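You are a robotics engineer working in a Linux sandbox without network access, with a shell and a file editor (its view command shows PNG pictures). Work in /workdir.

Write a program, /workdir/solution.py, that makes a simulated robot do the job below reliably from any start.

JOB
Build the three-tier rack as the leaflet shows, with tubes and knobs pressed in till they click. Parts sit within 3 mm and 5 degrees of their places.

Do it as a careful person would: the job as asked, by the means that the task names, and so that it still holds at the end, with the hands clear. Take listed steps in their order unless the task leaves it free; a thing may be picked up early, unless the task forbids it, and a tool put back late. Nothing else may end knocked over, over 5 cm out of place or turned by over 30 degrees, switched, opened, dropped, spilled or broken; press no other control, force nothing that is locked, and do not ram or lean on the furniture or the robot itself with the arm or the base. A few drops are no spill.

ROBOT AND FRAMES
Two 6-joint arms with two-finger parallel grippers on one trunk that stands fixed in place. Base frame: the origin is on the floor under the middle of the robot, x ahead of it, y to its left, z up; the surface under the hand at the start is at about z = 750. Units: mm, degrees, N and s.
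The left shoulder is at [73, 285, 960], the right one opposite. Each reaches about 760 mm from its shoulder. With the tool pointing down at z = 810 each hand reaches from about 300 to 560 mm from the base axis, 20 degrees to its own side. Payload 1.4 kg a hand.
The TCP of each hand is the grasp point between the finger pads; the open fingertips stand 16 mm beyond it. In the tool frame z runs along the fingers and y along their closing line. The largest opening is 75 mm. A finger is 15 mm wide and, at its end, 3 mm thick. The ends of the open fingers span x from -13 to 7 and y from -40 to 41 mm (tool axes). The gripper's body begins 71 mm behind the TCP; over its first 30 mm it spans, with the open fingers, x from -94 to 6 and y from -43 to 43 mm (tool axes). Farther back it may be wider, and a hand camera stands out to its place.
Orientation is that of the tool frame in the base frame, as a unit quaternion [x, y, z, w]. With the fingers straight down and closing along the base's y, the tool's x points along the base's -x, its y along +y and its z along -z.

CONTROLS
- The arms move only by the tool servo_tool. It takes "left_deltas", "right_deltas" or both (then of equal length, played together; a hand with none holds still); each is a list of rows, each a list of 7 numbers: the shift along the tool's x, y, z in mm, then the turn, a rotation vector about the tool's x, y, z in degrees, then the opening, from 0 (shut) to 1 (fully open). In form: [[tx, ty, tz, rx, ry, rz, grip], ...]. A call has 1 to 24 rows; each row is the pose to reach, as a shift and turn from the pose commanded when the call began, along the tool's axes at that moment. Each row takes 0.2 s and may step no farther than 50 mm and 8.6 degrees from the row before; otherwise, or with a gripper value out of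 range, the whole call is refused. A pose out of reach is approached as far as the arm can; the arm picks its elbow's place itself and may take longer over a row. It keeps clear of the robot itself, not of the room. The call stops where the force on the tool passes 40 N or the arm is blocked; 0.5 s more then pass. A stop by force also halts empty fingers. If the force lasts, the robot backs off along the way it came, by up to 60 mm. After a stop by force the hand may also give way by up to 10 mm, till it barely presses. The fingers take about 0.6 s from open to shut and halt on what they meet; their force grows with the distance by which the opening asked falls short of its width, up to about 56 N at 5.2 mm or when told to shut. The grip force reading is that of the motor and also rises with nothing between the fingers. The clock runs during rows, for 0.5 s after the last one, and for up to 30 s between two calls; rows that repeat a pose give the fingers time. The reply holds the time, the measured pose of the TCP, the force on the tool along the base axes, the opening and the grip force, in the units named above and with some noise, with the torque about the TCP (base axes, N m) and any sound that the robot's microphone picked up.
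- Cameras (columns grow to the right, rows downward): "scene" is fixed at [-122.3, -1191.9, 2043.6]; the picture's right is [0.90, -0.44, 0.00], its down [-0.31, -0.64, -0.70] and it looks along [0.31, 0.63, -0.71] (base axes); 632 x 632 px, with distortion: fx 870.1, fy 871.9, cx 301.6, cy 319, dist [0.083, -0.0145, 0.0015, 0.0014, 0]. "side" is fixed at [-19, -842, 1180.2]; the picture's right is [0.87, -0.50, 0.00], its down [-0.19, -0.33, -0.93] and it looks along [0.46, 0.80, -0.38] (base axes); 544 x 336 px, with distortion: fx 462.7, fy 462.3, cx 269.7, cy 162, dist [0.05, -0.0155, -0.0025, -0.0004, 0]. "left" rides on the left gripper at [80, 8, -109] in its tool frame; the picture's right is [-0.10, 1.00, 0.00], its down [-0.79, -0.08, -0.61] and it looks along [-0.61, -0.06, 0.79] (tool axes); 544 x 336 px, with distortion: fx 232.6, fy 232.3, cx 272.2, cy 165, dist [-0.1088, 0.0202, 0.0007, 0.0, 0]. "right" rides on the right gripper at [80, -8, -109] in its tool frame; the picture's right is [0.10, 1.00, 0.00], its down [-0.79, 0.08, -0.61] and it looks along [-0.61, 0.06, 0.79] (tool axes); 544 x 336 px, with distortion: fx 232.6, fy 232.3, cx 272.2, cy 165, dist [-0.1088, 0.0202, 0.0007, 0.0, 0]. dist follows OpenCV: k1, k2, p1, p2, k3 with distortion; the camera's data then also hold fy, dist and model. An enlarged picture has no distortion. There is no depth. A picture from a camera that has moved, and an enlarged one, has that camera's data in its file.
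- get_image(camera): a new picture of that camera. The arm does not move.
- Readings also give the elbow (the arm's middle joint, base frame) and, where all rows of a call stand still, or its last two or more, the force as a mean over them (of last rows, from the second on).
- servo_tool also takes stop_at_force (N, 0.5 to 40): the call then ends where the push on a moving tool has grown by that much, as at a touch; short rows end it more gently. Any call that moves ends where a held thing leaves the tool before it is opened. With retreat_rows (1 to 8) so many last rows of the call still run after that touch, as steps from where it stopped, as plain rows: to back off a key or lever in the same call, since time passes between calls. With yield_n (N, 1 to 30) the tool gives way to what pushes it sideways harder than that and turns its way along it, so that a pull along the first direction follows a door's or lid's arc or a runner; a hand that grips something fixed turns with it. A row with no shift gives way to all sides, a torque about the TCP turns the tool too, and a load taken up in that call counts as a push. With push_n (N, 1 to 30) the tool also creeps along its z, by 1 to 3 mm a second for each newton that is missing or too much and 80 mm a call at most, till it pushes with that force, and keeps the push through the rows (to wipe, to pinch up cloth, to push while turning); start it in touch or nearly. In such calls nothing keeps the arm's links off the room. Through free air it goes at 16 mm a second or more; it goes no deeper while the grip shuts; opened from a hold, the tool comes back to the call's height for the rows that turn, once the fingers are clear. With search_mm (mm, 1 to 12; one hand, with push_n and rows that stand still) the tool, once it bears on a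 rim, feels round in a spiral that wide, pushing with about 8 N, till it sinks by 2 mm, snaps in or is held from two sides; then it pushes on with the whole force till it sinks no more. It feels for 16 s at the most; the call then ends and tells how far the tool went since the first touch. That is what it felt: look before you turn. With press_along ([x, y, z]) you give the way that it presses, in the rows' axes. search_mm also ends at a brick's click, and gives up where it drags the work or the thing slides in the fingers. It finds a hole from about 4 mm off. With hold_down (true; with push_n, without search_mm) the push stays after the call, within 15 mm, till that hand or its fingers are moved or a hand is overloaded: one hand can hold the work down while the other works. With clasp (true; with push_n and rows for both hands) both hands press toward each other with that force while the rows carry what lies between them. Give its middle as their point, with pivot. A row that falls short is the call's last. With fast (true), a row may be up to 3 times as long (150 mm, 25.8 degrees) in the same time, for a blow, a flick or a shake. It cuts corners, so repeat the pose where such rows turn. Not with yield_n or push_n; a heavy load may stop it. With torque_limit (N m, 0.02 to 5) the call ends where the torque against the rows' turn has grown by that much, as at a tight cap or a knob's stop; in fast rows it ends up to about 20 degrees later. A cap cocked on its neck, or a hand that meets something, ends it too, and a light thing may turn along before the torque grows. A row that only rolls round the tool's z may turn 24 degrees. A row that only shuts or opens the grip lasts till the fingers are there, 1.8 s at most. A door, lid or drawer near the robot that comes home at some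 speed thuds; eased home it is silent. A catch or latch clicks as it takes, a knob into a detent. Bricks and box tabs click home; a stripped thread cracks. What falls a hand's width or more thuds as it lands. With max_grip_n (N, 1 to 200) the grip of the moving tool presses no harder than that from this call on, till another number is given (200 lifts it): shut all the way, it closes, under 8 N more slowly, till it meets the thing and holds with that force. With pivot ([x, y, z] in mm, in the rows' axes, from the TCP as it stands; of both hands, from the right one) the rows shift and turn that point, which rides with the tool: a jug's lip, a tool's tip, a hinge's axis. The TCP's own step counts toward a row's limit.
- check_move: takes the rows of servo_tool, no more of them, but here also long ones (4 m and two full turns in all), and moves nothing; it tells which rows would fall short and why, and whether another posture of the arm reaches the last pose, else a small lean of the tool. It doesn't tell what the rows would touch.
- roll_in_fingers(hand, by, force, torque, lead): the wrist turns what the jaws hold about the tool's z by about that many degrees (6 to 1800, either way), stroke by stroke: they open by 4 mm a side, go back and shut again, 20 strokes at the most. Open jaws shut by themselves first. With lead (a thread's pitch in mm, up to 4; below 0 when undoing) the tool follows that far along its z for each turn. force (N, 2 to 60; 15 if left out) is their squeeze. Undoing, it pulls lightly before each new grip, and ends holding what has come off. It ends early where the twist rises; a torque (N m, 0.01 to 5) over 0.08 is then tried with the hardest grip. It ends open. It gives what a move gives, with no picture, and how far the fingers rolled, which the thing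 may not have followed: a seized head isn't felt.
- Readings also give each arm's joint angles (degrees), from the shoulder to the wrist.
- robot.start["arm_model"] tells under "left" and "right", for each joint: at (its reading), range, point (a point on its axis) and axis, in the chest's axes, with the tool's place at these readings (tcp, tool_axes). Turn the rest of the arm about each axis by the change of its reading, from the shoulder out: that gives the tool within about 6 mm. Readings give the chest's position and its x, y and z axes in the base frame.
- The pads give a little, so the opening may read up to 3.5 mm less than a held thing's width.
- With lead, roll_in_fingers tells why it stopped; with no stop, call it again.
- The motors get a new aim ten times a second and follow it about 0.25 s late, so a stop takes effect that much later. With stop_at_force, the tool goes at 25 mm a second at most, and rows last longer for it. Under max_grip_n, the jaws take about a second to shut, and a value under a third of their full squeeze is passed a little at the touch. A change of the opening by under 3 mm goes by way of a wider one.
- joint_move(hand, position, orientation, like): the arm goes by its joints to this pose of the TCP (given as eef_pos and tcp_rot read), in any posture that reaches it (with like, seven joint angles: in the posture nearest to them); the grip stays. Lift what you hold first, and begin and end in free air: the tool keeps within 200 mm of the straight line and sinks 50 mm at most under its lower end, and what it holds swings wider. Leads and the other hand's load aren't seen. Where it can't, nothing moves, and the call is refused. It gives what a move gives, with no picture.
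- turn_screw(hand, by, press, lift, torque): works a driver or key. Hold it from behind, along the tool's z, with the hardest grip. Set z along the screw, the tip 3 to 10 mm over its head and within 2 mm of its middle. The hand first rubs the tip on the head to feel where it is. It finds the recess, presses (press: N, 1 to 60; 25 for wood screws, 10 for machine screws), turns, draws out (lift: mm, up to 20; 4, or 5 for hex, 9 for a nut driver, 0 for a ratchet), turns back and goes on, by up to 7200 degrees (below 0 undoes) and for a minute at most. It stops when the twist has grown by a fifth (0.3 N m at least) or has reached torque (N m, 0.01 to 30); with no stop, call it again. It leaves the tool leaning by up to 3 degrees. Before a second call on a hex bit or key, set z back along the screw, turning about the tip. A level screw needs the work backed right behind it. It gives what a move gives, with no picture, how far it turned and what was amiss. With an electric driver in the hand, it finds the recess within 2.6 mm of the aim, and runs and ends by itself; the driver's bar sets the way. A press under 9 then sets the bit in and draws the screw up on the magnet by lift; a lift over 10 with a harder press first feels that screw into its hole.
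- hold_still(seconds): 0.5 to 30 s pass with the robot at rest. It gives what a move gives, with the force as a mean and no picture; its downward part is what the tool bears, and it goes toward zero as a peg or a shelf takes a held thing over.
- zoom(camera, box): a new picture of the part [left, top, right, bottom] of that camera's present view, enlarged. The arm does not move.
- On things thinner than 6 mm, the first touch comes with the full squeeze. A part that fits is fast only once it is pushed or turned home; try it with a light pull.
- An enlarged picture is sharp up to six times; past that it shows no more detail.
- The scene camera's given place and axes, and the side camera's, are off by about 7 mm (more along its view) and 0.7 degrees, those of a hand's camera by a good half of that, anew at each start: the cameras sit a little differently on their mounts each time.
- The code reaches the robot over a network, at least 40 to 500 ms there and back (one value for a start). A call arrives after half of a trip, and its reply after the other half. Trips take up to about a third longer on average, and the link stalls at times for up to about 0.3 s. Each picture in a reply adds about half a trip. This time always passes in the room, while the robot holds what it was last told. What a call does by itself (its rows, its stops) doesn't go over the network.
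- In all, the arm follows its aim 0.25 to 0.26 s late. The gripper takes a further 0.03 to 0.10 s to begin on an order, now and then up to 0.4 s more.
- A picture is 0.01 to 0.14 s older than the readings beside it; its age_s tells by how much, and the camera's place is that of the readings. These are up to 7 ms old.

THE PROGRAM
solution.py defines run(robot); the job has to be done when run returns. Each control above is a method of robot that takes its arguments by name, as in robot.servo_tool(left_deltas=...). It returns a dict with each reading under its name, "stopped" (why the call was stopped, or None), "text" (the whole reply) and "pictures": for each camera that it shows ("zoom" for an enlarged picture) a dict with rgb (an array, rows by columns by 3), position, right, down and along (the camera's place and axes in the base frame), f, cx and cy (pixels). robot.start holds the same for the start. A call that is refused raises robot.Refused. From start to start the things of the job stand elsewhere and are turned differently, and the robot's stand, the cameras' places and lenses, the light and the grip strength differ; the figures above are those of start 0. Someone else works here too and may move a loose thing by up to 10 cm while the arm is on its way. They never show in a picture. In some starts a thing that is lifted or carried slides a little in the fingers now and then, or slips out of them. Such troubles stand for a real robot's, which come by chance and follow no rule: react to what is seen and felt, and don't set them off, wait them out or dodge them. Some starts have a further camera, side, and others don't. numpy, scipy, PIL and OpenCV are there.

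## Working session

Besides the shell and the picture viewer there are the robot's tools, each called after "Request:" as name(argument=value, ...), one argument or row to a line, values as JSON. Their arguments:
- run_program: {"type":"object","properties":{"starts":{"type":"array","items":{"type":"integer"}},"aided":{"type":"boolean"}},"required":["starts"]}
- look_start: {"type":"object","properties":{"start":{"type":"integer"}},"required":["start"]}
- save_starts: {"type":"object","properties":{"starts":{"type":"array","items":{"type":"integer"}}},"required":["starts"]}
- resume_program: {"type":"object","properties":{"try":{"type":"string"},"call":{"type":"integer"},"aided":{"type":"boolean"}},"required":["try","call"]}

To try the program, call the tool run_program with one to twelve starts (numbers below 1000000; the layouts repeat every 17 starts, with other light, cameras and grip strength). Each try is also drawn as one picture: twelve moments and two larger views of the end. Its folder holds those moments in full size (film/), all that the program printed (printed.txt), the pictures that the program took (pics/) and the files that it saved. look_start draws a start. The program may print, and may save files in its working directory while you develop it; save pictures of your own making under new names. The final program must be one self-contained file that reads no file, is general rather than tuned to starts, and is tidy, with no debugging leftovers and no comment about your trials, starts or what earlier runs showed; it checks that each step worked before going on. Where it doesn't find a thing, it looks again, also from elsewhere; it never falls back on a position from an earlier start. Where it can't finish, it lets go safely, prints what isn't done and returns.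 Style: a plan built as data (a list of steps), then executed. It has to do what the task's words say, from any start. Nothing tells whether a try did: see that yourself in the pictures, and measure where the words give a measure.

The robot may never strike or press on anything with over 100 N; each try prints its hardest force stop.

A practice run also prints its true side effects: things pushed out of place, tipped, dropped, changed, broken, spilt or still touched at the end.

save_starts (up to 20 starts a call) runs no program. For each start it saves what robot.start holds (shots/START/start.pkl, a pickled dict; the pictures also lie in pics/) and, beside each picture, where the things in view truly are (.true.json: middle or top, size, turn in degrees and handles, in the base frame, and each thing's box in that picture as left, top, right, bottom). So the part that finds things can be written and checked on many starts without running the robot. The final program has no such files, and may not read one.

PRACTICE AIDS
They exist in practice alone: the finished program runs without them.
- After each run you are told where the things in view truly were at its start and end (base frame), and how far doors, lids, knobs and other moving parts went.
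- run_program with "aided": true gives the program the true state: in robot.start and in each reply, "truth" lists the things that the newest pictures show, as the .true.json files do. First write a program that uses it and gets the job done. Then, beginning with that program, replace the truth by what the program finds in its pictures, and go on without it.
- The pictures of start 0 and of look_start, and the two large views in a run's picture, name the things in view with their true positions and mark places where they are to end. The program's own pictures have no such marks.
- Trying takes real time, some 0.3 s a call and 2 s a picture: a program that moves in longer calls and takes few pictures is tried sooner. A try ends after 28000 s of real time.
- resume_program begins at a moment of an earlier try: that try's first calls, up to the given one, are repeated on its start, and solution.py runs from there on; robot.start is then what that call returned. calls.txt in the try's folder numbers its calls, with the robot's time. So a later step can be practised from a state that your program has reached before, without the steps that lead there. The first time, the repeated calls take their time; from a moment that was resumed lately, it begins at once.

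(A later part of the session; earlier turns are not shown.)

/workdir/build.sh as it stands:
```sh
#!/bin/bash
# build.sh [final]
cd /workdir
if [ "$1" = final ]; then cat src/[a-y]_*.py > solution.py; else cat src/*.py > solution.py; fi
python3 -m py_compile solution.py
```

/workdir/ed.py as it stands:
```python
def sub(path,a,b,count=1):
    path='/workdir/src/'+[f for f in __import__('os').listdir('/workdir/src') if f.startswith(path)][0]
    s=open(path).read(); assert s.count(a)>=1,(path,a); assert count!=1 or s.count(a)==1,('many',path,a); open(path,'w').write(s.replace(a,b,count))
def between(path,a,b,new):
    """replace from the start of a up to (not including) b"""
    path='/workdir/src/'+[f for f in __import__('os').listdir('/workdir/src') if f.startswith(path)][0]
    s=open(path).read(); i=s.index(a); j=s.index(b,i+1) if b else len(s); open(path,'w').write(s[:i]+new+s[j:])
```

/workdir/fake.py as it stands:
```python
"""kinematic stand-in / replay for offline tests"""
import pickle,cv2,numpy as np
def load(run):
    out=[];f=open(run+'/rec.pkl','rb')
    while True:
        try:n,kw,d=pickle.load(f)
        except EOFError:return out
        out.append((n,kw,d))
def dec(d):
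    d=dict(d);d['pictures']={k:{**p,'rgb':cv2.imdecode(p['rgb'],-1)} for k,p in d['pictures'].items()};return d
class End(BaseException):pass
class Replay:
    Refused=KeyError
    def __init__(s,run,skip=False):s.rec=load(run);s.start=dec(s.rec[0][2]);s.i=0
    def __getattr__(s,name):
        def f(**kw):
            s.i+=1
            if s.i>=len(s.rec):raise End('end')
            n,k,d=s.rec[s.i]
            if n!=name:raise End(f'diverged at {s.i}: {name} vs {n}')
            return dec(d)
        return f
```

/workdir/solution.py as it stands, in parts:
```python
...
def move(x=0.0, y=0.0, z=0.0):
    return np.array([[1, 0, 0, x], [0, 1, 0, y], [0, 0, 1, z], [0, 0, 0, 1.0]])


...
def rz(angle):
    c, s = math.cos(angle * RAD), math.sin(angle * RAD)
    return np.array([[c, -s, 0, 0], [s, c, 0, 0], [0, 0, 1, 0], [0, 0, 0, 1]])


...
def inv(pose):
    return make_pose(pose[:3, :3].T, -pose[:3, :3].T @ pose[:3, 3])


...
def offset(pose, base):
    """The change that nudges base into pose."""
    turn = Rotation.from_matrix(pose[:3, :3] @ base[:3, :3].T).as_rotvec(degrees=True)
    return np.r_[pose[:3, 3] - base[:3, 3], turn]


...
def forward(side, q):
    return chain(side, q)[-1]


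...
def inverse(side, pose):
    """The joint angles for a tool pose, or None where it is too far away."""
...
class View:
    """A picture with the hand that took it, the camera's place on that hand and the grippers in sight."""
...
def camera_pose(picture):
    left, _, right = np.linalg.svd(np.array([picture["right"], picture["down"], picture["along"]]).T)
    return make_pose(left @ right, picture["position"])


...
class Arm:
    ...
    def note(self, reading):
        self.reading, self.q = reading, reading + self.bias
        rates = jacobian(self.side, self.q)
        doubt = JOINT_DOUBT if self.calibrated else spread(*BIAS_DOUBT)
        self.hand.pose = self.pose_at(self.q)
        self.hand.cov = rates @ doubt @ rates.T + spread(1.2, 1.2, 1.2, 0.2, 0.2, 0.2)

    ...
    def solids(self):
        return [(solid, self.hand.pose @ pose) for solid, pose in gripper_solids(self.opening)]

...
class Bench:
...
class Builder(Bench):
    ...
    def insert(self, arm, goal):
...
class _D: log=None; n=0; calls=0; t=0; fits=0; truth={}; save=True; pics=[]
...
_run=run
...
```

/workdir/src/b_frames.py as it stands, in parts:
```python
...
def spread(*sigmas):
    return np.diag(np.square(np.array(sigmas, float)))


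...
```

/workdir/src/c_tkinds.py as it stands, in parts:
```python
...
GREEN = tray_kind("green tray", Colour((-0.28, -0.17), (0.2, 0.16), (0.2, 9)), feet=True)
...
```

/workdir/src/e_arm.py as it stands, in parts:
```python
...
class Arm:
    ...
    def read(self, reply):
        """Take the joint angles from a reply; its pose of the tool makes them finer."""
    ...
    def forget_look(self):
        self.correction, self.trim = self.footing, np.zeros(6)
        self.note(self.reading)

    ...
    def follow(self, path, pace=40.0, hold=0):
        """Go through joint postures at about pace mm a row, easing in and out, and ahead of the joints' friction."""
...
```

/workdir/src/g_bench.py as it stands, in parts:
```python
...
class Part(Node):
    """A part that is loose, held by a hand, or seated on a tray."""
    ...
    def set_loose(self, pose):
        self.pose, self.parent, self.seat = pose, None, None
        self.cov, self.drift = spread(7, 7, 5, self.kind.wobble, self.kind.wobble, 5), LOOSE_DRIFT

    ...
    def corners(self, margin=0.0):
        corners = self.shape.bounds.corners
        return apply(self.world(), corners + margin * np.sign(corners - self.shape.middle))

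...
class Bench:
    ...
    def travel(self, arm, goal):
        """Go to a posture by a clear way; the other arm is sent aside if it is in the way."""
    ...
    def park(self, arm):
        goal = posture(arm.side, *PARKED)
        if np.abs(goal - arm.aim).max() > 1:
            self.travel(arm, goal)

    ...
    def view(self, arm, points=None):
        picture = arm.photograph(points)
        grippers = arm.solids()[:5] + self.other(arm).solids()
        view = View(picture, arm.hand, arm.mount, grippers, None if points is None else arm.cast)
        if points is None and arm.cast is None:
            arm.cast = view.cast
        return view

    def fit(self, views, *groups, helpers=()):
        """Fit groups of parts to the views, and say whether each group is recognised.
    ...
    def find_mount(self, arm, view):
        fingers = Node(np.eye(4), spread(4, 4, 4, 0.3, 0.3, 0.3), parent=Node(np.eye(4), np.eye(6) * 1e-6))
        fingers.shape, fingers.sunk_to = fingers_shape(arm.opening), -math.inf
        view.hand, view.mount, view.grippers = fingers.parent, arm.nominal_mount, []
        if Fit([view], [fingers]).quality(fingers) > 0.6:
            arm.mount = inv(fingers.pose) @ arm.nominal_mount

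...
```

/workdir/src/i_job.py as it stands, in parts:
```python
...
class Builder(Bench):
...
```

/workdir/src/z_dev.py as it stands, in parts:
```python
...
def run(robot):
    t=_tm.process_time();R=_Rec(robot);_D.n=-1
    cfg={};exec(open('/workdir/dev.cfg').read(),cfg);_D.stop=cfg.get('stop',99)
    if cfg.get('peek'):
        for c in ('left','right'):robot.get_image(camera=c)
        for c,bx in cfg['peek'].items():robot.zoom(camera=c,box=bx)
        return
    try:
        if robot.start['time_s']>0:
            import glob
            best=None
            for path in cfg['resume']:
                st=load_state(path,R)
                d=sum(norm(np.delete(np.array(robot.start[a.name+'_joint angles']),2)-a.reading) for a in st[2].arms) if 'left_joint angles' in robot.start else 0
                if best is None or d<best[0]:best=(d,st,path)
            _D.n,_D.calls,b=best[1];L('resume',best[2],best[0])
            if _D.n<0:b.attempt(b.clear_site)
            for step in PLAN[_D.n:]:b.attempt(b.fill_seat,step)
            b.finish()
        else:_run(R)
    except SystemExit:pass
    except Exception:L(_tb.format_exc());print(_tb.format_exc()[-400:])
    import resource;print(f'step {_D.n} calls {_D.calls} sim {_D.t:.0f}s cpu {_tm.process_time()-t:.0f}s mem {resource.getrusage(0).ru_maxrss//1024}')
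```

View /workdir/v/m.png

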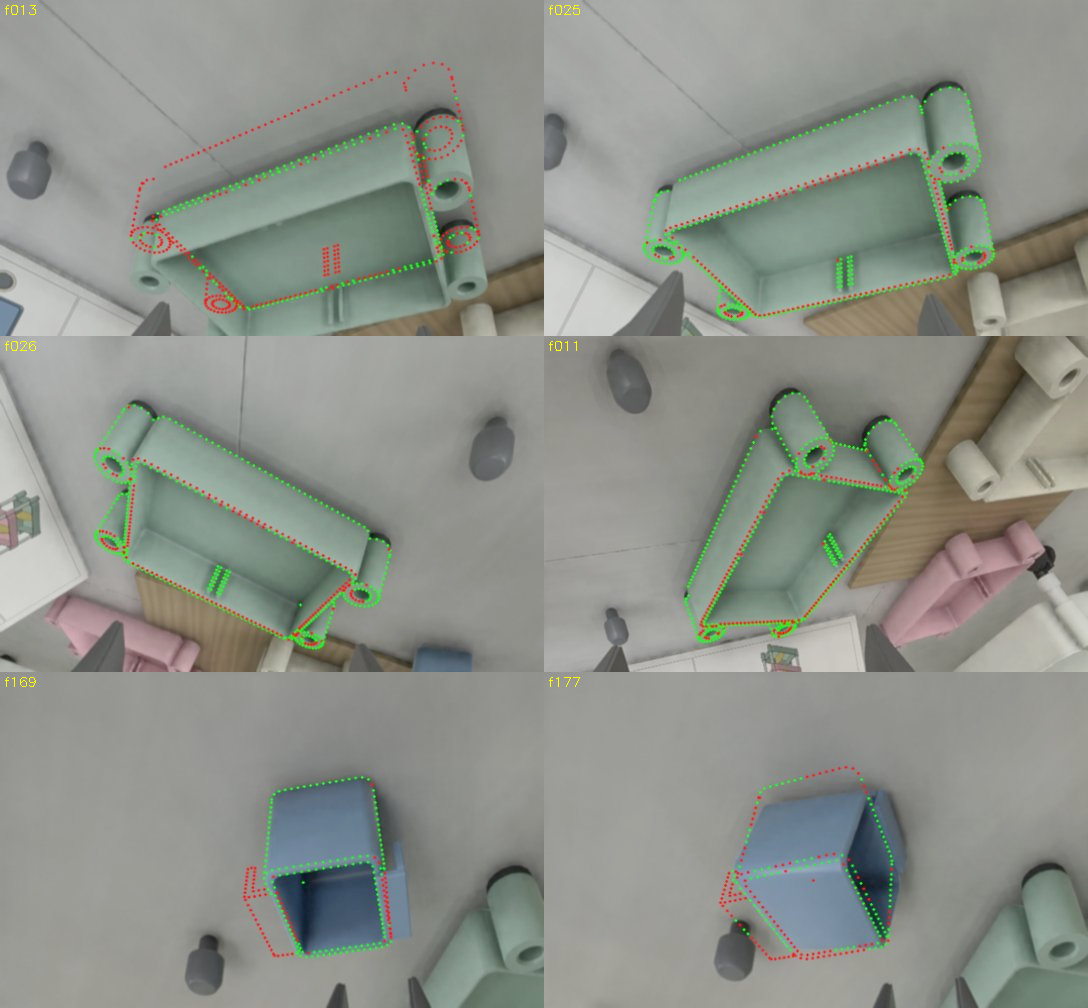

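```bash
cd /workdir && cat > s2.py <<'E'
import sys,os,json
os.chdir('/tmp/w');sys.path.insert(0,'/workdir')
import solution as S
from solution import *
from fake import *
S._D.save=False
np.set_printoptions(precision=2)
o=Bench.solve_bias
ALL=[]
def sb(s,sights,tray):
    w=o(s,sights,tray);ALL.append(sights[-1])
    return w
Bench.solve_bias=sb
try:S._run(Replay('/workdir/runs/014_start2'))
except (End,Trouble) as e:print(e)
T=move(492,184,796)@rz(-14)
for arm,reading,seen in ALL:
    W=forward(arm.side,reading)@seen
    tw=T if W[:3,0]@T[:3,0]>0 else T@rz(180)
    H=tw@inv(seen)
    print(arm.name,reading.round(1),inverse(arm.side,H)-reading,offset(H,forward(arm.side,reading)))
E
python3 s2.py; grep -c . runs/014_start2/log.txt; grep "bias" runs/009_start2/log.txt | cut -c1-200 | tail -7; for s in 0 1 4 5 12; do grep "bias" runs/014_start$s/log.txt | tail -1 | cut -c1-200; done
```

```text
Calibrating again: the views of the green tray disagree
Calibrating again: the views of the green tray disagree
Calibrating again: the views of the green tray disagree
the arms could not be calibrated
left [ 18.2  19.4  89.7  56.4  90.1   0. ] [ 1.23  0.14 -0.03  0.44  4.01  3.94] [-1.36  1.   -0.61  2.88 -0.56  3.58]
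left [-12.   27.8  80.7  72.1  52.1 -59.6] [ 1.07 -0.14  0.33 -0.02  3.44  3.47] [-5.05  0.35 -3.68  2.96  2.86  1.69]
left [  5.4 -16.4 131.4  31.4  71.5 -55.6] [ 1.26  0.07  0.09  0.25  4.16  3.69] [-2.9   4.29 -3.08  1.66  1.3   3.98]
left [ 28.1  -5.4 130.9  20.7  98.4 -16.1] [ 1.22  0.56 -0.15  0.4   4.17  3.42] [-0.85  3.12 -1.01  1.51 -0.62  3.88]
left [ 30.8 -16.6 131.5  31.5 101.8  50.1] [ 1.81  0.83 -0.46  0.42  4.43  3.92] [ 3.01  0.14 -0.75  1.3  -0.98  3.79]
left [  48.2   27.5   81.1   71.9  121.8   58. ] [ 1.06  1.26 -1.23  0.9   3.87  3.9 ] [ 5.36 -2.06  0.77  1.66 -3.76  2.12]
right [48.6 48.3 52.6 48.9 89.7 -0.1] [-2.56  1.   -2.46  5.61 -1.19  0.26] [  5.68 -24.38  -2.35  -2.25   3.67  -2.23]
right [ 43.7  30.6  80.2  31.6  79.  -49. ] [-2.09  3.51 -3.94  6.47 -1.45  0.49] [  3.15 -17.04 -18.92  -3.09   5.51  -1.66]
left [13.8 18.3 92.  54.1 85.9 -2.5] [ 1.27 -0.03  0.12  0.33  4.1   3.95] [-1.86  1.03 -0.78  2.95 -0.18  3.62]
left [ -8.9  14.9  95.1  61.1  58.5 -72. ] [ 1.09 -0.13  0.29  0.09  3.6   3.58] [-5.13  1.95 -3.49  2.75  2.45  2.53]
left [  3.  -17.6 133.4  30.4  71.1 -55.7] [ 1.3   0.07  0.02  0.38  4.18  3.75] [-3.27  4.14 -2.97  1.6   1.46  4.  ]
left [  4.  -18.5 134.4  29.5  73.2   8.6] [ 1.4  -0.12  0.15  0.29  3.92  3.74] [-0.91  1.4  -2.79  1.29  1.18  3.8 ]
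left [ 28.9 -17.  133.9  30.7 101.6  49.8] [ 1.86  0.6  -0.27  0.39  4.45  3.94] [ 2.36  0.69 -0.68  1.4  -1.06  3.75]
left [  40.8   14.4   95.9   60.8  115.1   69.6] [ 1.19  0.94 -0.87  0.78  3.87  3.84] [ 4.86 -0.26  0.82  1.9  -2.87  2.77]
right [48.5 48.3 52.7 48.5 90.1 -0. ] [-2.39  3.3  -5.89  6.75 -0.95  0.19] [  9.36 -19.32  -5.7   -2.43   3.5   -2.1 ]
right [ 43.7  30.7  79.5  32.4  78.6 -48.8] [-2.07  3.51 -3.97  6.48 -1.48  0.4 ] [  3.08 -16.79 -18.58  -3.07   5.46  -1.56]
right [ 55.3  30.9  78.5  30.9  98.8 -20.3] [-2.58  2.39 -1.75  4.66 -2.02 -0.01] [  7.52 -19.82 -19.83  -3.33   4.42  -1.35]
left [13.8 17.9 92.3 54.1 85.8 -2.4] [ 1.19  0.07  0.05  0.35  3.97  3.86] [-1.56  1.24 -1.08  2.86 -0.1   3.59]
left [ -8.7  14.5  95.2  60.9  58.7 -71.6] [ 1.1  -0.16  0.32  0.1   3.64  3.59] [-5.27  1.99 -3.45  2.77  2.45  2.57]
left [  3.  -17.8 133.5  30.5  71.1 -55.7] [ 1.04  0.26 -0.27  0.73  3.95  3.41] [-2.99  4.99 -2.61  1.61  1.61  3.86]
left [  4.2 -18.8 134.5  29.7  73.3   8.4] [ 1.78 -0.07  0.42 -0.25  4.41  4.12] [-0.29  0.65 -3.95  1.46  1.    4.01]
left [ 28.8 -17.4 134.2  30.6 101.7  50. ] [ 1.94  0.71 -0.31  0.39  4.52  3.84] [ 2.39  0.49 -0.93  1.52 -1.03  3.62]
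left [  41.    14.6   95.8   60.9  115.2   69.7] [ 1.25  0.89 -0.74  0.71  3.92  3.9 ] [ 4.54 -0.33  0.59  1.92 -2.94  2.75]
right [ 48.6  48.6  52.   48.9  89.9   0.2] [-2.38  3.37 -6.06  6.88 -0.91  0.23] [  9.41 -19.41  -5.66  -2.47   3.51  -2.16]
right [ 43.8  30.6  79.8  32.2  78.6 -48.7] [-2.12  3.52 -3.97  6.5  -1.49  0.34] [  3.35 -17.1  -18.71  -3.11   5.46  -1.55]
right [ 55.3  30.7  78.2  30.7  98.8 -20.5] [-2.61  2.31 -1.54  4.51 -2.09  0.19] [  7.39 -19.92 -20.52  -3.22   4.52  -1.48]
159
[34 42s] bias [0.4, 0.0, -0.0, -0.4, 0.5, 1.0, -2.5, 3.0, 0.2, 0.2, 0.2] [-1.3, 0.3, 0.3, 1.3, -3.4, -0.4, 2.5, -3.0, -0.2, -0.5, -0.1] worst 2.34 [498.  -53.6 796. ]
[34 47s] bias [-1.5, 0.2, 0.6, 2.0, -0.5, 3.0, 2.3, 2.3, -0.9, 0.5, -0.5] [0.1, 0.2, -0.2, -1.3, -2.4, 0.8, -2.3, -2.3, 0.2, -0.3, -0.2] worst 3.11 [ 438.   108.8  796. ]
[34 41s] bias [-0.1, 0.2, 0.4, 0.2, 0.6, 2.4, -0.6, 3.3, -0.3, 0.2, -0.2] [-0.5, -0.1, -0.0, -0.0, -2.3, 0.6, 0.6, -3.3, 0.4, -0.5, 0.5] worst 2.30 [503.9  -4.8 796. ]
[34 44s] bias [0.0, 0.3, 0.7, 2.9, 1.0, -3.1, 0.9, 2.4, -0.8, 0.5, -0.3] [0.6, -0.2, 0.6, 1.0, -0.2, 3.6, -0.9, -2.4, 1.5, -0.2, 0.3] worst 2.49 [ 360.2   56.2  796. ]
[34 54s] bias [0.6, 0.3, 0.1, -1.2, 3.5, 1.3, -0.8, -0.4, -1.1, 0.0, -0.6] [0.0, 0.3, 0.5, -1.9, -1.4, -1.3, 0.8, 0.4, 1.2, -0.4, -0.6] worst 2.80 [ 309.6  126.8  796. ]grep: runs/009_start2/log.txt: No such file or directory
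```

```bash
cd /workdir && python3 - <<'E'
from ed import *
sub('z_',"""    if cfg.get('peek'):""","""    if cfg.get('exp'):
        g=dict(globals());exec(open(cfg['exp']).read(),g);return g['exp'](R)
    if cfg.get('peek'):""")
E
./build.sh; echo "exp='/workdir/x1.py'" > dev.cfg; cat > x1.py <<'E'
def exp(robot):
    b=Builder(robot);np.set_printoptions(precision=2)
    for arm in b.arms:b.find_mount(arm,b.view(arm))
    b.park(b.arms[0]);arm=b.arms[1]
    T=move(492,184,796)@rz(-14);p=Part(GREEN,T);b.parts=[p]
    arm.bias=np.array([-2.3,0,0,5.5,-1.3,.3]);arm.aim=arm.aim+arm.bias;arm.forget_look()
    for q in ([48.6,48.3,52.6,48.9,89.7,0],[52,38,66,40,95,-10],[55.3,30.9,78.5,30.9,98.8,-20.3]):
        q=np.array(q)+arm.bias
        b.travel(arm,q)
        for d in ([0]*6,[0,4,-4,0,0,0],[0,-4,4,0,0,0],[0,-4,-4,0,0,0],[0,-4,0,4,0,0],[0,0,0,-4,0,0]):
            arm.follow([q+d],20);arm.follow([q],10)
            p.set_loose(T);p.cov=spread(8,8,8,2,2,2)
            ok=b.fit([b.view(arm,p.corners(25))],[p])
            H=T@inv(inv(arm.hand.pose)@p.pose)
            print(ok,d,inverse(-1,H)-arm.reading,offset(H,forward(-1,arm.reading)))
E
```

```text
(no output)
```

Request:
run_program(
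  starts=[2],
)

```text
start 2: the program ran to its end; ended at 63 s after 62 calls; force stops 0; side effects: none; picture: runs/015_start2/film.png
truly, at the start (base frame, mm): green bottom tray middle [492.0, 184.0, 773.0], turned -14.0 degrees; pink middle tray middle [625.0, 447.0, 775.0], turned -176.0 degrees; cream top tray middle [400.0, 415.0, 777.0], turned -90.0 degrees; hanging cup middle [296.0, 278.0, 779.0], turned 107.0 degrees; hanging cup middle [281.0, 546.0, 779.0], turned 2.0 degrees; tray divider middle [334.0, -86.0, 781.0], turned -88.0 degrees; tray divider middle [336.0, -156.0, 781.0], turned -88.0 degrees; tray divider middle [339.0, -226.0, 781.0], turned -88.0 degrees; rack tube middle [548.0, -64.0, 808.0], turned 92.0 degrees; rack tube middle [550.0, -120.0, 808.0], turned 92.0 degrees; rack tube middle [552.0, -176.0, 808.0], turned 92.0 degrees; rack tube middle [554.0, -232.0, 808.0], turned 92.0 degrees; rack tube middle [493.0, -66.0, 808.0], turned 92.0 degrees; rack tube middle [495.0, -122.0, 808.0], turned 92.0 degrees; rack tube middle [497.0, -178.0, 808.0], turned 92.0 degrees; rack tube middle [499.0, -234.0, 808.0], turned 92.0 degrees
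truly, at the end (base frame, mm): green bottom tray middle [492.0, 184.0, 773.0], turned -14.0 degrees; pink middle tray middle [625.0, 447.0, 775.0], turned -176.0 degrees; cream top tray middle [400.0, 415.0, 777.0], turned -90.0 degrees; hanging cup middle [296.0, 278.0, 779.0], turned 107.0 degrees; hanging cup middle [281.0, 546.0, 779.0], turned 2.0 degrees; tray divider middle [334.0, -86.0, 781.0], turned -88.0 degrees; tray divider middle [336.0, -156.0, 781.0], turned -88.0 degrees; tray divider middle [339.0, -226.0, 781.0], turned -88.0 degrees; rack tube middle [548.0, -64.0, 808.0], turned 92.0 degrees; rack tube middle [550.0, -120.0, 808.0], turned 92.0 degrees; rack tube middle [552.0, -176.0, 808.0], turned 92.0 degrees; rack tube middle [554.0, -232.0, 808.0], turned 92.0 degrees; rack tube middle [493.0, -66.0, 808.0], turned 92.0 degrees; rack tube middle [495.0, -122.0, 808.0], turned 92.0 degrees; rack tube middle [497.0, -178.0, 808.0], turned 92.0 degrees; rack tube middle [499.0, -234.0, 808.0], turned 92.0 degrees
True [0, 0, 0, 0, 0, 0] [-2.22  3.95 -5.31  6.9  -1.26  0.47] [  5.07 -19.91 -15.    -3.2    4.72  -2.04]
True [0, 4, -4, 0, 0, 0] [-2.25  3.91 -5.1   6.67 -1.36  0.43] [  5.18 -19.86 -15.51  -3.12   4.74  -2.  ]
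True [0, -4, 4, 0, 0, 0] [-2.21  3.94 -5.27  6.85 -1.26  0.47] [  5.21 -19.8  -15.08  -3.2    4.7   -2.04]
True [0, -4, -4, 0, 0, 0] [-2.25  3.86 -5.19  6.78 -1.42  0.39] [  5.35 -19.72 -14.93  -3.08   4.74  -1.93]
True [0, -4, 0, 4, 0, 0] [-2.23  3.92 -5.28  6.91 -1.32  0.48] [  4.92 -19.77 -14.48  -3.18   4.77  -2.06]
True [0, 0, 0, -4, 0, 0] [-2.17  3.88 -5.22  6.87 -1.27  0.41] [  4.62 -19.71 -14.51  -3.21   4.7   -1.97]
True [0, 0, 0, 0, 0, 0] [-2.44  2.81 -2.69  5.31 -1.86  0.34] [  5.82 -20.01 -18.32  -3.08   4.77  -1.71]
True [0, 4, -4, 0, 0, 0] [-2.45  2.85 -2.72  5.25 -1.89  0.28] [  6.29 -19.77 -18.51  -3.07   4.72  -1.64]
True [0, -4, 4, 0, 0, 0] [-2.44  2.86 -2.96  5.49 -1.88  0.28] [  6.19 -19.6  -17.52  -3.09   4.72  -1.63]
True [0, -4, -4, 0, 0, 0] [-2.4   2.77 -2.82  5.35 -1.82  0.3 ] [  6.21 -19.42 -17.56  -3.06   4.62  -1.62]
True [0, -4, 0, 4, 0, 0] [-2.42  2.78 -2.83  5.38 -1.82  0.29] [  6.17 -19.61 -17.43  -3.08   4.64  -1.65]
True [0, 0, 0, -4, 0, 0] [-2.4   2.83 -2.89  5.37 -1.8   0.27] [  6.09 -19.37 -17.26  -3.07   4.61  -1.64]
True [0, 0, 0, 0, 0, 0] [-2.64  2.4  -1.84  4.84 -2.1   0.19] [  7.37 -20.33 -19.81  -3.3    4.62  -1.54]
True [0, 4, -4, 0, 0, 0] [-2.62  2.39 -1.85  4.71 -2.1   0.18] [  7.84 -19.68 -19.55  -3.2    4.49  -1.5 ]
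True [0, -4, 4, 0, 0, 0] [-2.56  2.24 -1.67  4.68 -2.05  0.17] [  7.16 -19.86 -19.25  -3.23   4.46  -1.45]
True [0, -4, -4, 0, 0, 0] [-2.52  2.28 -1.73  4.72 -2.    0.18] [  7.06 -19.62 -19.34  -3.27   4.44  -1.44]
True [0, -4, 0, 4, 0, 0] [-2.61  2.28 -1.78  4.8  -2.05  0.16] [  7.33 -20.14 -18.8   -3.27   4.48  -1.51]
True [0, 0, 0, -4, 0, 0] [-2.56  2.29 -1.74  4.75 -1.98  0.16] [  7.   -20.12 -18.96  -3.29   4.46  -1.53]
```

```bash
cd /workdir && cat > s3.py <<'E'
import sys,os,json
os.chdir('/tmp/w');sys.path.insert(0,'/workdir')
import solution as S
from solution import *
from fake import *
S._D.save=False
np.set_printoptions(precision=2)
T=move(492,184,796)@rz(-14)
def show(run,calls):
    R=Replay('/workdir/runs/'+run);b=Builder(R)
    for arm in b.arms:b.find_mount(arm,b.view(arm))
    arm=b.arms[1];arm.bias=np.array([-2.3,0,0,5.5,-1.3,.3])
    for i in calls:
        n,kw,d=R.rec[i]
        if not d['pictures']:
            print(i,n,d['time_s'],d['right_joint angles'],d['right_force'],len(kw.get('right_deltas',[])));continue
        pic=list(dec(d)['pictures'].values())[0]
        arm.note(inverse(-1,camera_pose(pic)@inv(arm.nominal_mount)))
        p=Part(GREEN,T);b.parts=[p];p.cov=spread(8,8,8,2,2,2)
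        ok=b.fit([View(pic,arm.hand,arm.mount,arm.solids()[:5])],[p])
        H=T@inv(inv(arm.hand.pose)@p.pose)
        print(i,n,ok,pic.get('age_s'),arm.reading,offset(H,forward(-1,arm.reading)))
show('014_start2',[22,24,25,26,27,28,46,48,49,50])
show('015_start2',range(3,14))
E
python3 s3.py; sed -n '20,28p' runs/014_start2/calls.txt
```

```text
22 servo_tool 28.0 [48.6, 47.9, 0.0, 53.4, 48.6, 89.7, -0.1] [-6.8, -7.7, -2.7] 16
24 zoom True 0.094 [48.57 48.23 52.6  48.89 89.67 -0.11] [  4.64 -19.49 -15.24  -3.15   4.8   -2.  ]
25 get_image True 0.099 [48.65 48.26 52.58 48.9  89.7  -0.1 ] [  5.59 -20.18 -14.54  -3.13   4.99  -1.89]
26 zoom True 0.075 [48.65 48.26 52.57 48.91 89.7  -0.1 ] [  5.   -19.89 -15.25  -3.08   4.76  -2.02]
27 servo_tool 33.6 [43.6, 30.6, 0.0, 80.3, 31.4, 78.9, -49.0] [3.1, 3.4, 0.5] 9
28 zoom True 0.079 [ 43.74  30.6   80.2   31.59  79.   -48.99] [  3.45 -17.1  -19.04  -3.12   5.57  -1.57]
46 servo_tool 62.0 [48.4, 48.1, 0.0, 53.2, 48.2, 90.1, -0.1] [-7.2, -7.3, -2.3] 16
48 zoom True 0.075 [48.52 48.32 52.71 48.51 90.12 -0.02] [  5.08 -20.02 -14.84  -3.04   4.74  -1.99]
49 get_image True 0.097 [48.53 48.34 52.66 48.54 90.12 -0.02] [  5.54 -20.31 -14.5   -3.03   4.88  -1.83]
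50 zoom True 0.07 [48.53 48.33 52.67 48.53 90.12 -0.02] [  5.15 -20.   -14.85  -3.07   4.74  -1.97]
3 joint_move 1.3 [-19.2, 6.3, 0.0, 98.4, 75.8, 90.6, -19.1] [0.3, 0.0, 0.4] 0
4 servo_tool 3.2 [-19.2, 6.3, 0.0, 98.4, 75.8, 90.6, -19.1] [-0.3, -0.7, 0.3] 0
5 joint_move 4.1 [-19.2, 6.3, 0.0, 98.4, 75.8, 90.6, -19.1] [-0.2, 0.5, -0.2] 0
6 servo_tool 8.3 [48.8, 48.4, 0.0, 52.2, 49.1, 89.7, 0.2] [1.3, 1.1, 1.3] 17
7 servo_tool 9.1 [48.8, 48.4, 0.0, 52.2, 49.0, 89.7, 0.2] [-1.7, -2.2, 0.3] 1
8 servo_tool 9.8 [48.8, 48.4, 0.0, 52.2, 49.0, 89.7, 0.2] [-1.2, -1.5, -0.2] 1
9 zoom True 0.072 [ 48.81  48.56  51.84  49.23  89.75   0.24] [  5.07 -19.91 -15.    -3.2    4.72  -2.04]
10 servo_tool 10.9 [48.8, 52.3, 0.0, 48.9, 48.5, 89.7, 0.2] [-5.8, -7.9, -1.7] 1
11 servo_tool 12.3 [48.8, 48.7, 0.0, 52.4, 48.8, 89.8, 0.3] [6.6, 8.1, 1.5] 4
12 zoom True 0.083 [ 48.85  48.87  52.16  48.97  89.82   0.3 ] [  5.18 -19.86 -15.51  -3.12   4.74  -2.  ]
13 servo_tool 13.4 [48.8, 44.5, 0.0, 56.6, 48.8, 89.8, 0.3] [6.9, 8.2, 1.9] 1
20 21.2 s zoom
21 24.2 s servo_tool
22 28.0 s servo_tool
23 28.1 s zoom
24 28.3 s zoom
25 29.8 s get_image
26 30.6 s zoom
27 33.6 s servo_tool
28 33.6 s zoom
```

```bash
cd /workdir && sed -n '/STEP 12 /,/STEP 14 /p' runs/014_start5/log.txt | grep -v "  fit" | cut -c1-210 | sed 's/\[\[/[/; s/\]\]/]/' | head -70; for s in 0 1 5 12; do echo $s $(grep -c "watch 2" runs/014_start$s/log.txt) $(grep -c "watch 1" runs/014_start$s/log.txt); grep "watch" runs/014_start$s/log.txt | grep -o "inhand \[.*" | awk '{gsub(/[\[\]]/," ");x=$2;y=$3;z=$4;r=sqrt(x*x+y*y+z*z);a=sqrt($5*$5+$6*$6+$7*$7); if(r>4||a>3){k=sprintf("%.0f/%.0f",r,a); printf "%s ",k}}'; echo; done
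```

```text
[679 743s] ======== STEP 12 cream tray 1
[679 743s] PICK cream tray at [ 388.6  364.6  777. ] left cost 1.2 pick [ 341.5  403.1  784.3] hd 79 lean 23 place [  373.8    50.7  1009.1] hd -30 lean 22 seat
[680 748s] travel right [ 290.7 -364.  1002.5] hd -15 lean 25 miss [ 0.4 -0.3 -2. ]
[682 754s] travel left [ 341.4  403.4  849.8] hd 79 lean 23 miss [ 0.2 -0.4 -0.5]
[683 755s] grip left 24 23.4 miss [ 0.3 -0.4 -0.4  0.1  0.2  0. ]
[686 758s] grip left 0 2.8 miss [ 1.2 -0.3  1.1  0.1 -0.  -0.1]
[688 762s] picked True open 2.8
[689 767s] travel left [  372.6    51.5  1042.7] hd -30 lean 21 miss [ 1.5 -0.7  2.2]
[690 771s] travel right [ 202.8  -16.2 1105. ] hd 71 lean 33 miss [ 0.6 -0.6  4.2]
[692 771s] watch 2 [-3.2  2.3 34.2] [-2.5  2.3 33.7] [-3.2  0.8 33.9] [-2.5  0.8 33.4] rot [ 0.3 -0.1  0.5] miss [ 1.9 -0.3  1.8] inhand [ 1.2  0.2 -0.9 -0.5  0.8 -0. ]
[696 774s] watch 2 [ 0.8 -0.7 13.9] [ 1.  -0.7 13.7] [ 0.8 -1.  14.4] [ 1.  -1.  14.2] rot [ 0.2  0.2  0.1] miss [-0.2  1.1  0.9] inhand [ 1.   0.3 -0.9 -0.6  0.9  0. ]
[700 777s] watch 2 [ 0.6 -0.  15.9] [ 0.6 -0.  15.7] [ 0.6 -0.1 16.2] [ 0.6 -0.1 15.9] rot [ 0.2  0.1  0. ] miss [-0.4  0.3  0.1] inhand [ 1.   0.3 -0.9 -0.6  0.9  0. ]
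[702 779s] watch 1 [ 0.1 -0.1  4.9] [ 0.2 -0.1  4.8] [ 0.1 -0.1  5.2] [ 0.2 -0.1  5.1] rot [ 0.1  0.1  0. ] miss [ 0.  -0.1  0.1] inhand [ 0.9  0.3 -0.9 -0.4  1.  -0. ]
[705 781s] watch 2 [-0.   0.3  0.3] [ 0.3  0.3  0.2] [-0.  -0.5  0.4] [ 0.3 -0.5  0.3] rot [ 0.1  0.   0.3] miss [ 0.4  0.4 -2.7] inhand [ 0.8  0.4 -0.8 -0.4  0.8  0.1]
[707 784s] grip left 24 23.2 miss [-0.  -0.9  0.6 -0.1  0.1  0.1]
[710 786s] watch 2 [-0.5 -0.3 -0.1] [-0.3 -0.3 -0.2] [-0.5 -0.9  0.5] [-0.3 -0.9  0.4] rot [ 0.1  0.2  0.2] miss [ 1.5 -0.6  0. ] inhand 
[710 786s] ======== STEP 13 divider 2
[710 786s] PICK divider at [ 334.1 -247.8  778.9] right cost 5.2 pick [ 330.1 -247.8  793.9] hd 1 lean 30 place [  319.3    14.7  1025.7] hd 60 lean 30 seat
[711 791s] travel right [ 329.9 -247.9  859.3] hd 1 lean 30 miss [ 0.2  0.2 -0.4]
[712 792s] grip right 22 21.6 miss [ 0.2  0.7 -0.1  0.3 -0.1  0.3]
[715 795s] grip right 0 3.1 miss [ 0.8  0.2  0.7  0.1 -0.2  0.3]
[717 799s] picked True open 3.1
[718 802s] travel left [  292.9   364.5  1002.5] hd 15 lean 26 miss [-0.4 -0.3 -1.5]
[719 807s] travel right [  318.7    15.2  1081.1] hd 60 lean 30 miss [ 0.6 -1.4  0.6]
[720 810s] travel left [  278.6   167.3  1143.2] hd -27 lean 46 miss [ 0.  -1.1  0.7]
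[722 810s] watch 2 [ 0.   0.3 56.5] [-0.2  0.3 55. ] rot [ 0.9  0.1 -0.1] miss [ 0.4 -2.3  0.6] inhand [-0.  -0.  -1.4 -0.4 -0.3  0.5]
[726 813s] watch 2 [-0.4 -1.9 35.7] [ 0.3 -1.9 36.3] rot [-0.3 -0.1  0.4] miss [-0.9 -1.4 -0.2] inhand [-0.2 -0.1 -1.2 -0.1 -0.4  0.3]
[730 815s] watch 2 [-0.1 -0.9 35.9] [ 0.3 -0.9 35.9] rot [ 0.   0.2  0.3] miss [-0.5 -0.9 -0.5] inhand [-0.2 -0.1 -1.2 -0.  -0.4  0.3]
[732 818s] watch 1 [-0.1 -0.4 24.6] [-0.4 -0.4 24.3] rot [ 0.2  0.3 -0.2] miss [ 0.5  0.1 -0.2] inhand [-0.2  0.3 -1.1 -0.2 -0.4  0.4]
[735 820s] watch 2 [-0.  -0.6  1. ] [-0.1 -0.6  1.3] rot [-0.2  0.5 -0. ] miss [-0.4 -1.3 -2.8] inhand [-0.3  0.2 -1.  -0.1 -0.4  0.2]
[737 823s] grip right 22 22.1 miss [ 0.1  1.  -0.  -0.  -0.1  0.1]
[740 825s] watch 2 [ 0.  -0.3  0.6] [-0.  -0.3  0.8] rot [-0.1 -0.  -0. ] miss [ 1.3 -0.7 -1.4] inhand 
[740 825s] ======== STEP 14 knob 2
0 59 14
4/1 4/1 4/1 4/1 4/1 5/1 5/1 4/1 5/1 4/0 4/0 4/0 4/0 4/0 
1 35 8

5 98 29
4/1 4/1 4/1 4/1 4/2 
12 52 10
4/1 4/1 5/1 5/1 6/1 6/1 5/1 6/0 6/1 4/0 4/0 4/0 4/0 4/0 4/0 4/0 
```

```bash
cd /workdir && grep -n "TROUBLE" runs/014_start5/log.txt | head -4 | cut -c1-150; grep -B42 -m1 "does not go in" runs/014_start5/log.txt | grep -v "  fit" | cut -c1-200 | sed 's/\[\[/[/; s/\]\]/]/'; grep -B4 -m1 "does not go in" runs/014_start5/log.txt | grep fit | cut -c1-100
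```

```text
180:[179 198s] TROUBLE Trouble('the divider does not go in') fill_seat|insert
211:[233 244s] TROUBLE Trouble('the divider does not go in') fill_seat|insert
236:[275 281s] TROUBLE Trouble('the divider does not go in') fill_seat|insert
564:[741 830s] TROUBLE Trouble('there is no clear way for the left hand') fill_seat|pick|travel
[112 128s] travel left [ 372.2   51.4  848.1] hd -30 lean 22 miss [-0.1  0.4  1.2]
[117 135s] grip left 24 23.7 miss [ 0.4  0.4 -0.7 -0.1  0.   0.2]
[119 137s] ======== STEP 1 divider 0
[119 137s] PICK divider at [ 332.4 -177.5  778.2] right cost 0.3 pick [ 329.4 -177.5  793.7] hd 1 lean 22 place [ 319.7   16.   801.9] hd 60 lean 22 seat
[120 140s] travel right [ 329.  -177.   858.3] hd 1 lean 22 miss [ 0.4 -0.5  0.4]
[121 141s] grip right 22 22.0 miss [ 1.6  0.   1.9  0.2 -0.1  0.2]
[124 144s] grip right 0 3.1 miss [ 2.3 -0.4  2.   0.1 -0.4  0.1]
[126 148s] picked True open 3.1
[127 151s] travel left [  293.1   363.4  1002.6] hd 15 lean 26 miss [-0.7  0.8 -1.6]
[128 154s] travel right [ 319.6   14.2  858.2] hd 60 lean 22 miss [-0.6 -0.6 -1.7]
[129 156s] travel left [ 259.8  159.9  987.7] hd -7 lean 22 miss [ 0.2 -0.5  1.4]
[131 156s] watch 2 [-3.2 -0.7 60.3] [-3.6 -0.7 60.1] rot [ 0.1  0.3 -0.3] miss [-1.  -1.3 -1.3] inhand [-0.2  1.3 -2.4 -0.  -0.7  0.4]
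[135 160s] watch 2 [-0.9 -1.1 36. ] [-0.2 -1.1 35.9] rot [ 0.  -0.3  0.4] miss [-1.  -0.4 -0.6] inhand [-0.2  1.4 -2.3 -0.  -0.6  0.4]
[139 163s] watch 2 [ 0.4 -1.4 35. ] [ 0.5 -1.4 34.9] rot [ 0.1  0.1  0.1] miss [-0.3 -1.8  0.4] inhand [-0.2  1.5 -2.2 -0.  -0.6  0.4]
[141 165s] watch 1 [ 0.1 -0.8 31.2] [-0.  -0.8 30.4] rot [ 0.4  0.  -0.1] miss [ 0.5  0.  -6.5] inhand [-0.2  2.  -2.  -0.3 -0.6  0.5]
[146 169s] watch 2 [  0.7   0.1  35.3] [  1.    0.1  35.6] rot [-0.2 -0.   0.2] miss [-0.2 -0.6  0.3] inhand [-0.2  1.5 -2.1 -0.1 -0.5  0.4]
[150 172s] watch 2 [-0.6 -0.4 36.2] [-0.3 -0.4 36.4] rot [-0.2 -0.   0.2] miss [-0.5 -0.4 -0.5] inhand [-0.2  1.4 -2.3 -0.2 -0.5  0.4]
[152 174s] watch 1 [ 0.  -0.2 31. ] [-0.6 -0.2 30.6] rot [ 0.3  0.4 -0.4] miss [ 1.1  0.4 -6.7] inhand [-0.2  1.9 -2.  -0.4 -0.7  0.5]
[157 179s] watch 2 [  0.6   0.4  35.9] [  0.9   0.4  35.8] rot [ 0.   0.   0.1] miss [-0.5 -0.7  0.1] inhand [-0.2  1.5 -2.1 -0.2 -0.6  0.4]
[161 182s] watch 2 [ 0.2 -1.1 35.3] [-0.1 -1.1 35.4] rot [-0.1  0.1 -0.1] miss [-0.3 -0.9  0.4] inhand [-0.2  1.6 -2.1 -0.1 -0.6  0.4]
[163 184s] watch 1 [ 0.1 -1.5 30.2] [-0.5 -1.5 29.9] rot [ 0.2  0.1 -0.4] miss [ 0.1 -0.7 -6.3] inhand [-0.2  2.  -1.7 -0.4 -0.6  0.5]
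[168 188s] watch 2 [ 1.3 -0.2 35.6] [ 1.7 -0.2 36.3] rot [-0.4 -0.   0.3] miss [ 0.3 -1.3  0.5] inhand [-0.2  1.5 -2.2 -0.2 -0.6  0.5]
[172 191s] watch 2 [-0.6 -1.5 35.5] [-0.7 -1.5 35.6] rot [-0.1  0.1 -0. ] miss [-1.2 -0.7 -0. ] inhand [-0.3  1.6 -2.1 -0.1 -0.6  0.4]
[176 194s] watch 2 [ 0.1 -0.6 35.3] [-0.  -0.6 35. ] rot [ 0.2 -0.1 -0.1] miss [-0.5 -1.1  0.3] inhand [-0.2  1.5 -2.1 -0.2 -0.5  0.4]
[178 196s] watch 1 [ 0.3 -1.4 30.4] [-0.2 -1.4 29.9] rot [ 0.3  0.  -0.3] miss [ 0.5 -0.6 -6.1] inhand [-0.2  2.1 -1.9 -0.4 -0.6  0.5]
[179 198s] TROUBLE Trouble('the divider does not go in') fill_seat|insert
[176 194s]   fit188 r0 0.18s s0.2 divider 0.84[0.94/117, 0.73/77] green 0.79[0.81/331, 0.78/477] [ 3
[178 196s]   fit189 r0 0.10s s0.5 divider 0.92[0.95/116] green 0.79[0.80/302] [ 320.6   20.6  792.2]
```

```bash
cd /workdir && sed -n '181,/STEP 2 /p' runs/014_start5/log.txt | grep -B1 "watch 1" | grep watch | cut -c1-200 | sed 's/\[\[/[/; s/\]\]/]/';  sed -n '237,/STEP 2 /p' runs/014_start5/log.txt | grep "watch" | cut -c1-200 | sed 's/\[\[/[/; s/\]\]/]/'; R=runs/014_start5; ls $R/pics | sed -n '1,3p'; python3 - <<'E'
import cv2,numpy as np
from fake import *
rec=load('/workdir/runs/014_start5')
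ims=[dec(rec[i][2])['pictures']['zoom']['rgb'][:,:,::-1] for i in (175,176,178)]
print([i.shape for i in ims])
ims=[cv2.resize((255*(i/255)**.7).astype(np.uint8),(816,504),interpolation=cv2.INTER_CUBIC) for i in ims]
cv2.imwrite('v/m.png',np.vstack([np.hstack(ims[:2]),np.hstack([ims[2],cv2.resize(cv2.imread('runs/014_start5/f189.jpg'),(816,504))])]))
E
```

```text
[195 211s] watch 1 [-0.7 -1.4 28.9] [-0.7 -1.4 29.5] rot [-0.4  0.1  0. ] miss [-0.  -0.7 -5.9] inhand [-0.2  1.9 -1.6 -0.1 -0.6  0.4]
[210 224s] watch 1 [ 0.4 -0.6 31.2] [-0.4 -0.6 30.4] rot [ 0.5  0.3 -0.4] miss [ 0.8 -0.2 -6.5] inhand [-0.2  1.9 -2.  -0.4 -0.7  0.5]
[221 233s] watch 1 [-0.  -0.4 31.2] [-0.4 -0.4 30.8] rot [ 0.2  0.3 -0.2] miss [ 0.7  0.1 -7. ] inhand [-0.2  2.  -1.8 -0.4 -0.6  0.5]
[232 242s] watch 1 [ 0.2 -0.9 31.2] [-0.2 -0.9 30.8] rot [ 0.2  0.1 -0.2] miss [ 0.7 -0.1 -6.8] inhand [-0.2  2.  -1.9 -0.4 -0.6  0.5]
[249 257s] watch 1 [-0.1 -0.8 31.2] [-0.4 -0.8 30.5] rot [ 0.4  0.2 -0.2] miss [ 0.2  0.1 -7.1] inhand [-0.2  1.9 -1.9 -0.4 -0.7  0.5]
[256 264s] watch 1 [  0.2   0.8  31. ] [  0.    0.8  30.4] rot [ 0.4 -0.1 -0.1] miss [ 1.7  1.  -6.8] inhand [-0.2  2.  -1.9 -0.6 -0.7  0.5]
[267 273s] watch 1 [ 0.3 -0.4 31. ] [ 0.1 -0.4 30. ] rot [ 0.6  0.4 -0.1] miss [ 0.9 -0.3 -6.7] inhand [-0.2  1.9 -1.9 -0.5 -0.7  0.5]
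[274 279s] watch 1 [ 0.5 -0.9 31.2] [ 0.1 -0.9 30.8] rot [ 0.2  0.2 -0.2] miss [ 0.9 -0.3 -6.9] inhand [-0.2  2.  -1.8 -0.6 -0.7  0.5]
[295 297s] watch 1 [-0.3 -1.4 30.5] [-0.7 -1.4 29.6] rot [ 0.5  0.2 -0.2] miss [-0.1 -0.9 -6.3] inhand [-0.2  2.  -1.8 -0.5 -0.6  0.5]
[302 304s] watch 1 [ 0.3 -0.8 31.1] [-0.2 -0.8 31. ] rot [ 0.1  0.3 -0.3] miss [ 1.  -0.3 -7. ] inhand [-0.2  1.9 -2.  -0.5 -0.7  0.5]
[317 316s] watch 1 [-0.4 -0.1 23.3] [-0.6 -0.1 22.4] rot [ 0.5  0.1 -0.2] miss [ 0.5 -0.   1.2] inhand [-0.2  1.8 -1.8 -0.5 -0.6  0.4]
[281 286s] watch 2 [ 1.  -1.2 57.3] [ 2.  -1.2 58.4] rot [-0.6 -0.   0.6] miss [-0.2 -1.1 -0.7] inhand [-0.2  1.4 -2.3 -0.3 -0.7  0.5]
[285 289s] watch 2 [-3.6 -0.9 35.7] [-3.5 -0.9 35.9] rot [-0.1 -0.1  0.1] miss [-1.7 -0.5 -0.2] inhand [-0.2  1.4 -2.4 -0.2 -0.6  0.4]
[289 292s] watch 2 [ 1.1 -1.  35.6] [ 1.2 -1.  36. ] rot [-0.3  0.   0.1] miss [ 0.8 -1.1 -0.3] inhand [-0.2  1.5 -2.3 -0.2 -0.7  0.4]
[293 295s] watch 2 [ 0.2 -0.7 35.1] [ 0.3 -0.7 34.4] rot [ 0.4  0.   0. ] miss [-0.3 -1.   0.9] inhand [-0.2  1.5 -2.2 -0.3 -0.5  0.4]
[295 297s] watch 1 [-0.3 -1.4 30.5] [-0.7 -1.4 29.6] rot [ 0.5  0.2 -0.2] miss [-0.1 -0.9 -6.3] inhand [-0.2  2.  -1.8 -0.5 -0.6  0.5]
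[300 301s] watch 2 [-0.3 -0.7 35.9] [-0.1 -0.7 36.5] rot [-0.3 -0.1  0.1] miss [-1.3 -0.6  0.3] inhand [-0.2  1.5 -2.2 -0.3 -0.6  0.4]
[302 304s] watch 1 [ 0.3 -0.8 31.1] [-0.2 -0.8 31. ] rot [ 0.1  0.3 -0.3] miss [ 1.  -0.3 -7. ] inhand [-0.2  1.9 -2.  -0.5 -0.7  0.5]
[307 308s] watch 2 [  0.6   0.3  36.7] [  1.1   0.3  37.3] rot [-0.3 -0.1  0.3] miss [-0.5 -0.6 -1. ] inhand [-0.2  1.5 -2.2 -0.3 -0.6  0.4]
[311 311s] watch 2 [ 0.9 -0.9 34.8] [ 1.1 -0.9 34.8] rot [ 0.  -0.1  0.1] miss [ 0.3 -1.3  0.9] inhand [-0.2  1.5 -2.3 -0.3 -0.6  0.4]
[315 314s] watch 2 [-0.3 -1.1 35.7] [-0.3 -1.1 35.5] rot [ 0.2  0.1  0. ] miss [-0.7 -0.9 -0.3] inhand [-0.2  1.6 -2.1 -0.3 -0.6  0.4]
[317 316s] watch 1 [-0.4 -0.1 23.3] [-0.6 -0.1 22.4] rot [ 0.5  0.1 -0.2] miss [ 0.5 -0.   1.2] inhand [-0.2  1.8 -1.8 -0.5 -0.6  0.4]
[320 318s] watch 2 [ 0.2 -0.7  0.5] [ 0.1 -0.7  0.6] rot [-0.   0.3 -0.1] miss [-0.7 -0.8 -1.7] inhand [-0.3  1.7 -2.  -0.3 -0.5  0.3]
[325 323s] watch 2 [ 0.3 -0.5  0.3] [ 0.2 -0.5 -0.1] rot [ 0.2  0.2 -0. ] miss [ 0.1  0.5 -1.2] inhand 
000_left.json
000_left.png
000_right.json
[(333, 544, 3), (333, 544, 3), (333, 544, 3)]
```

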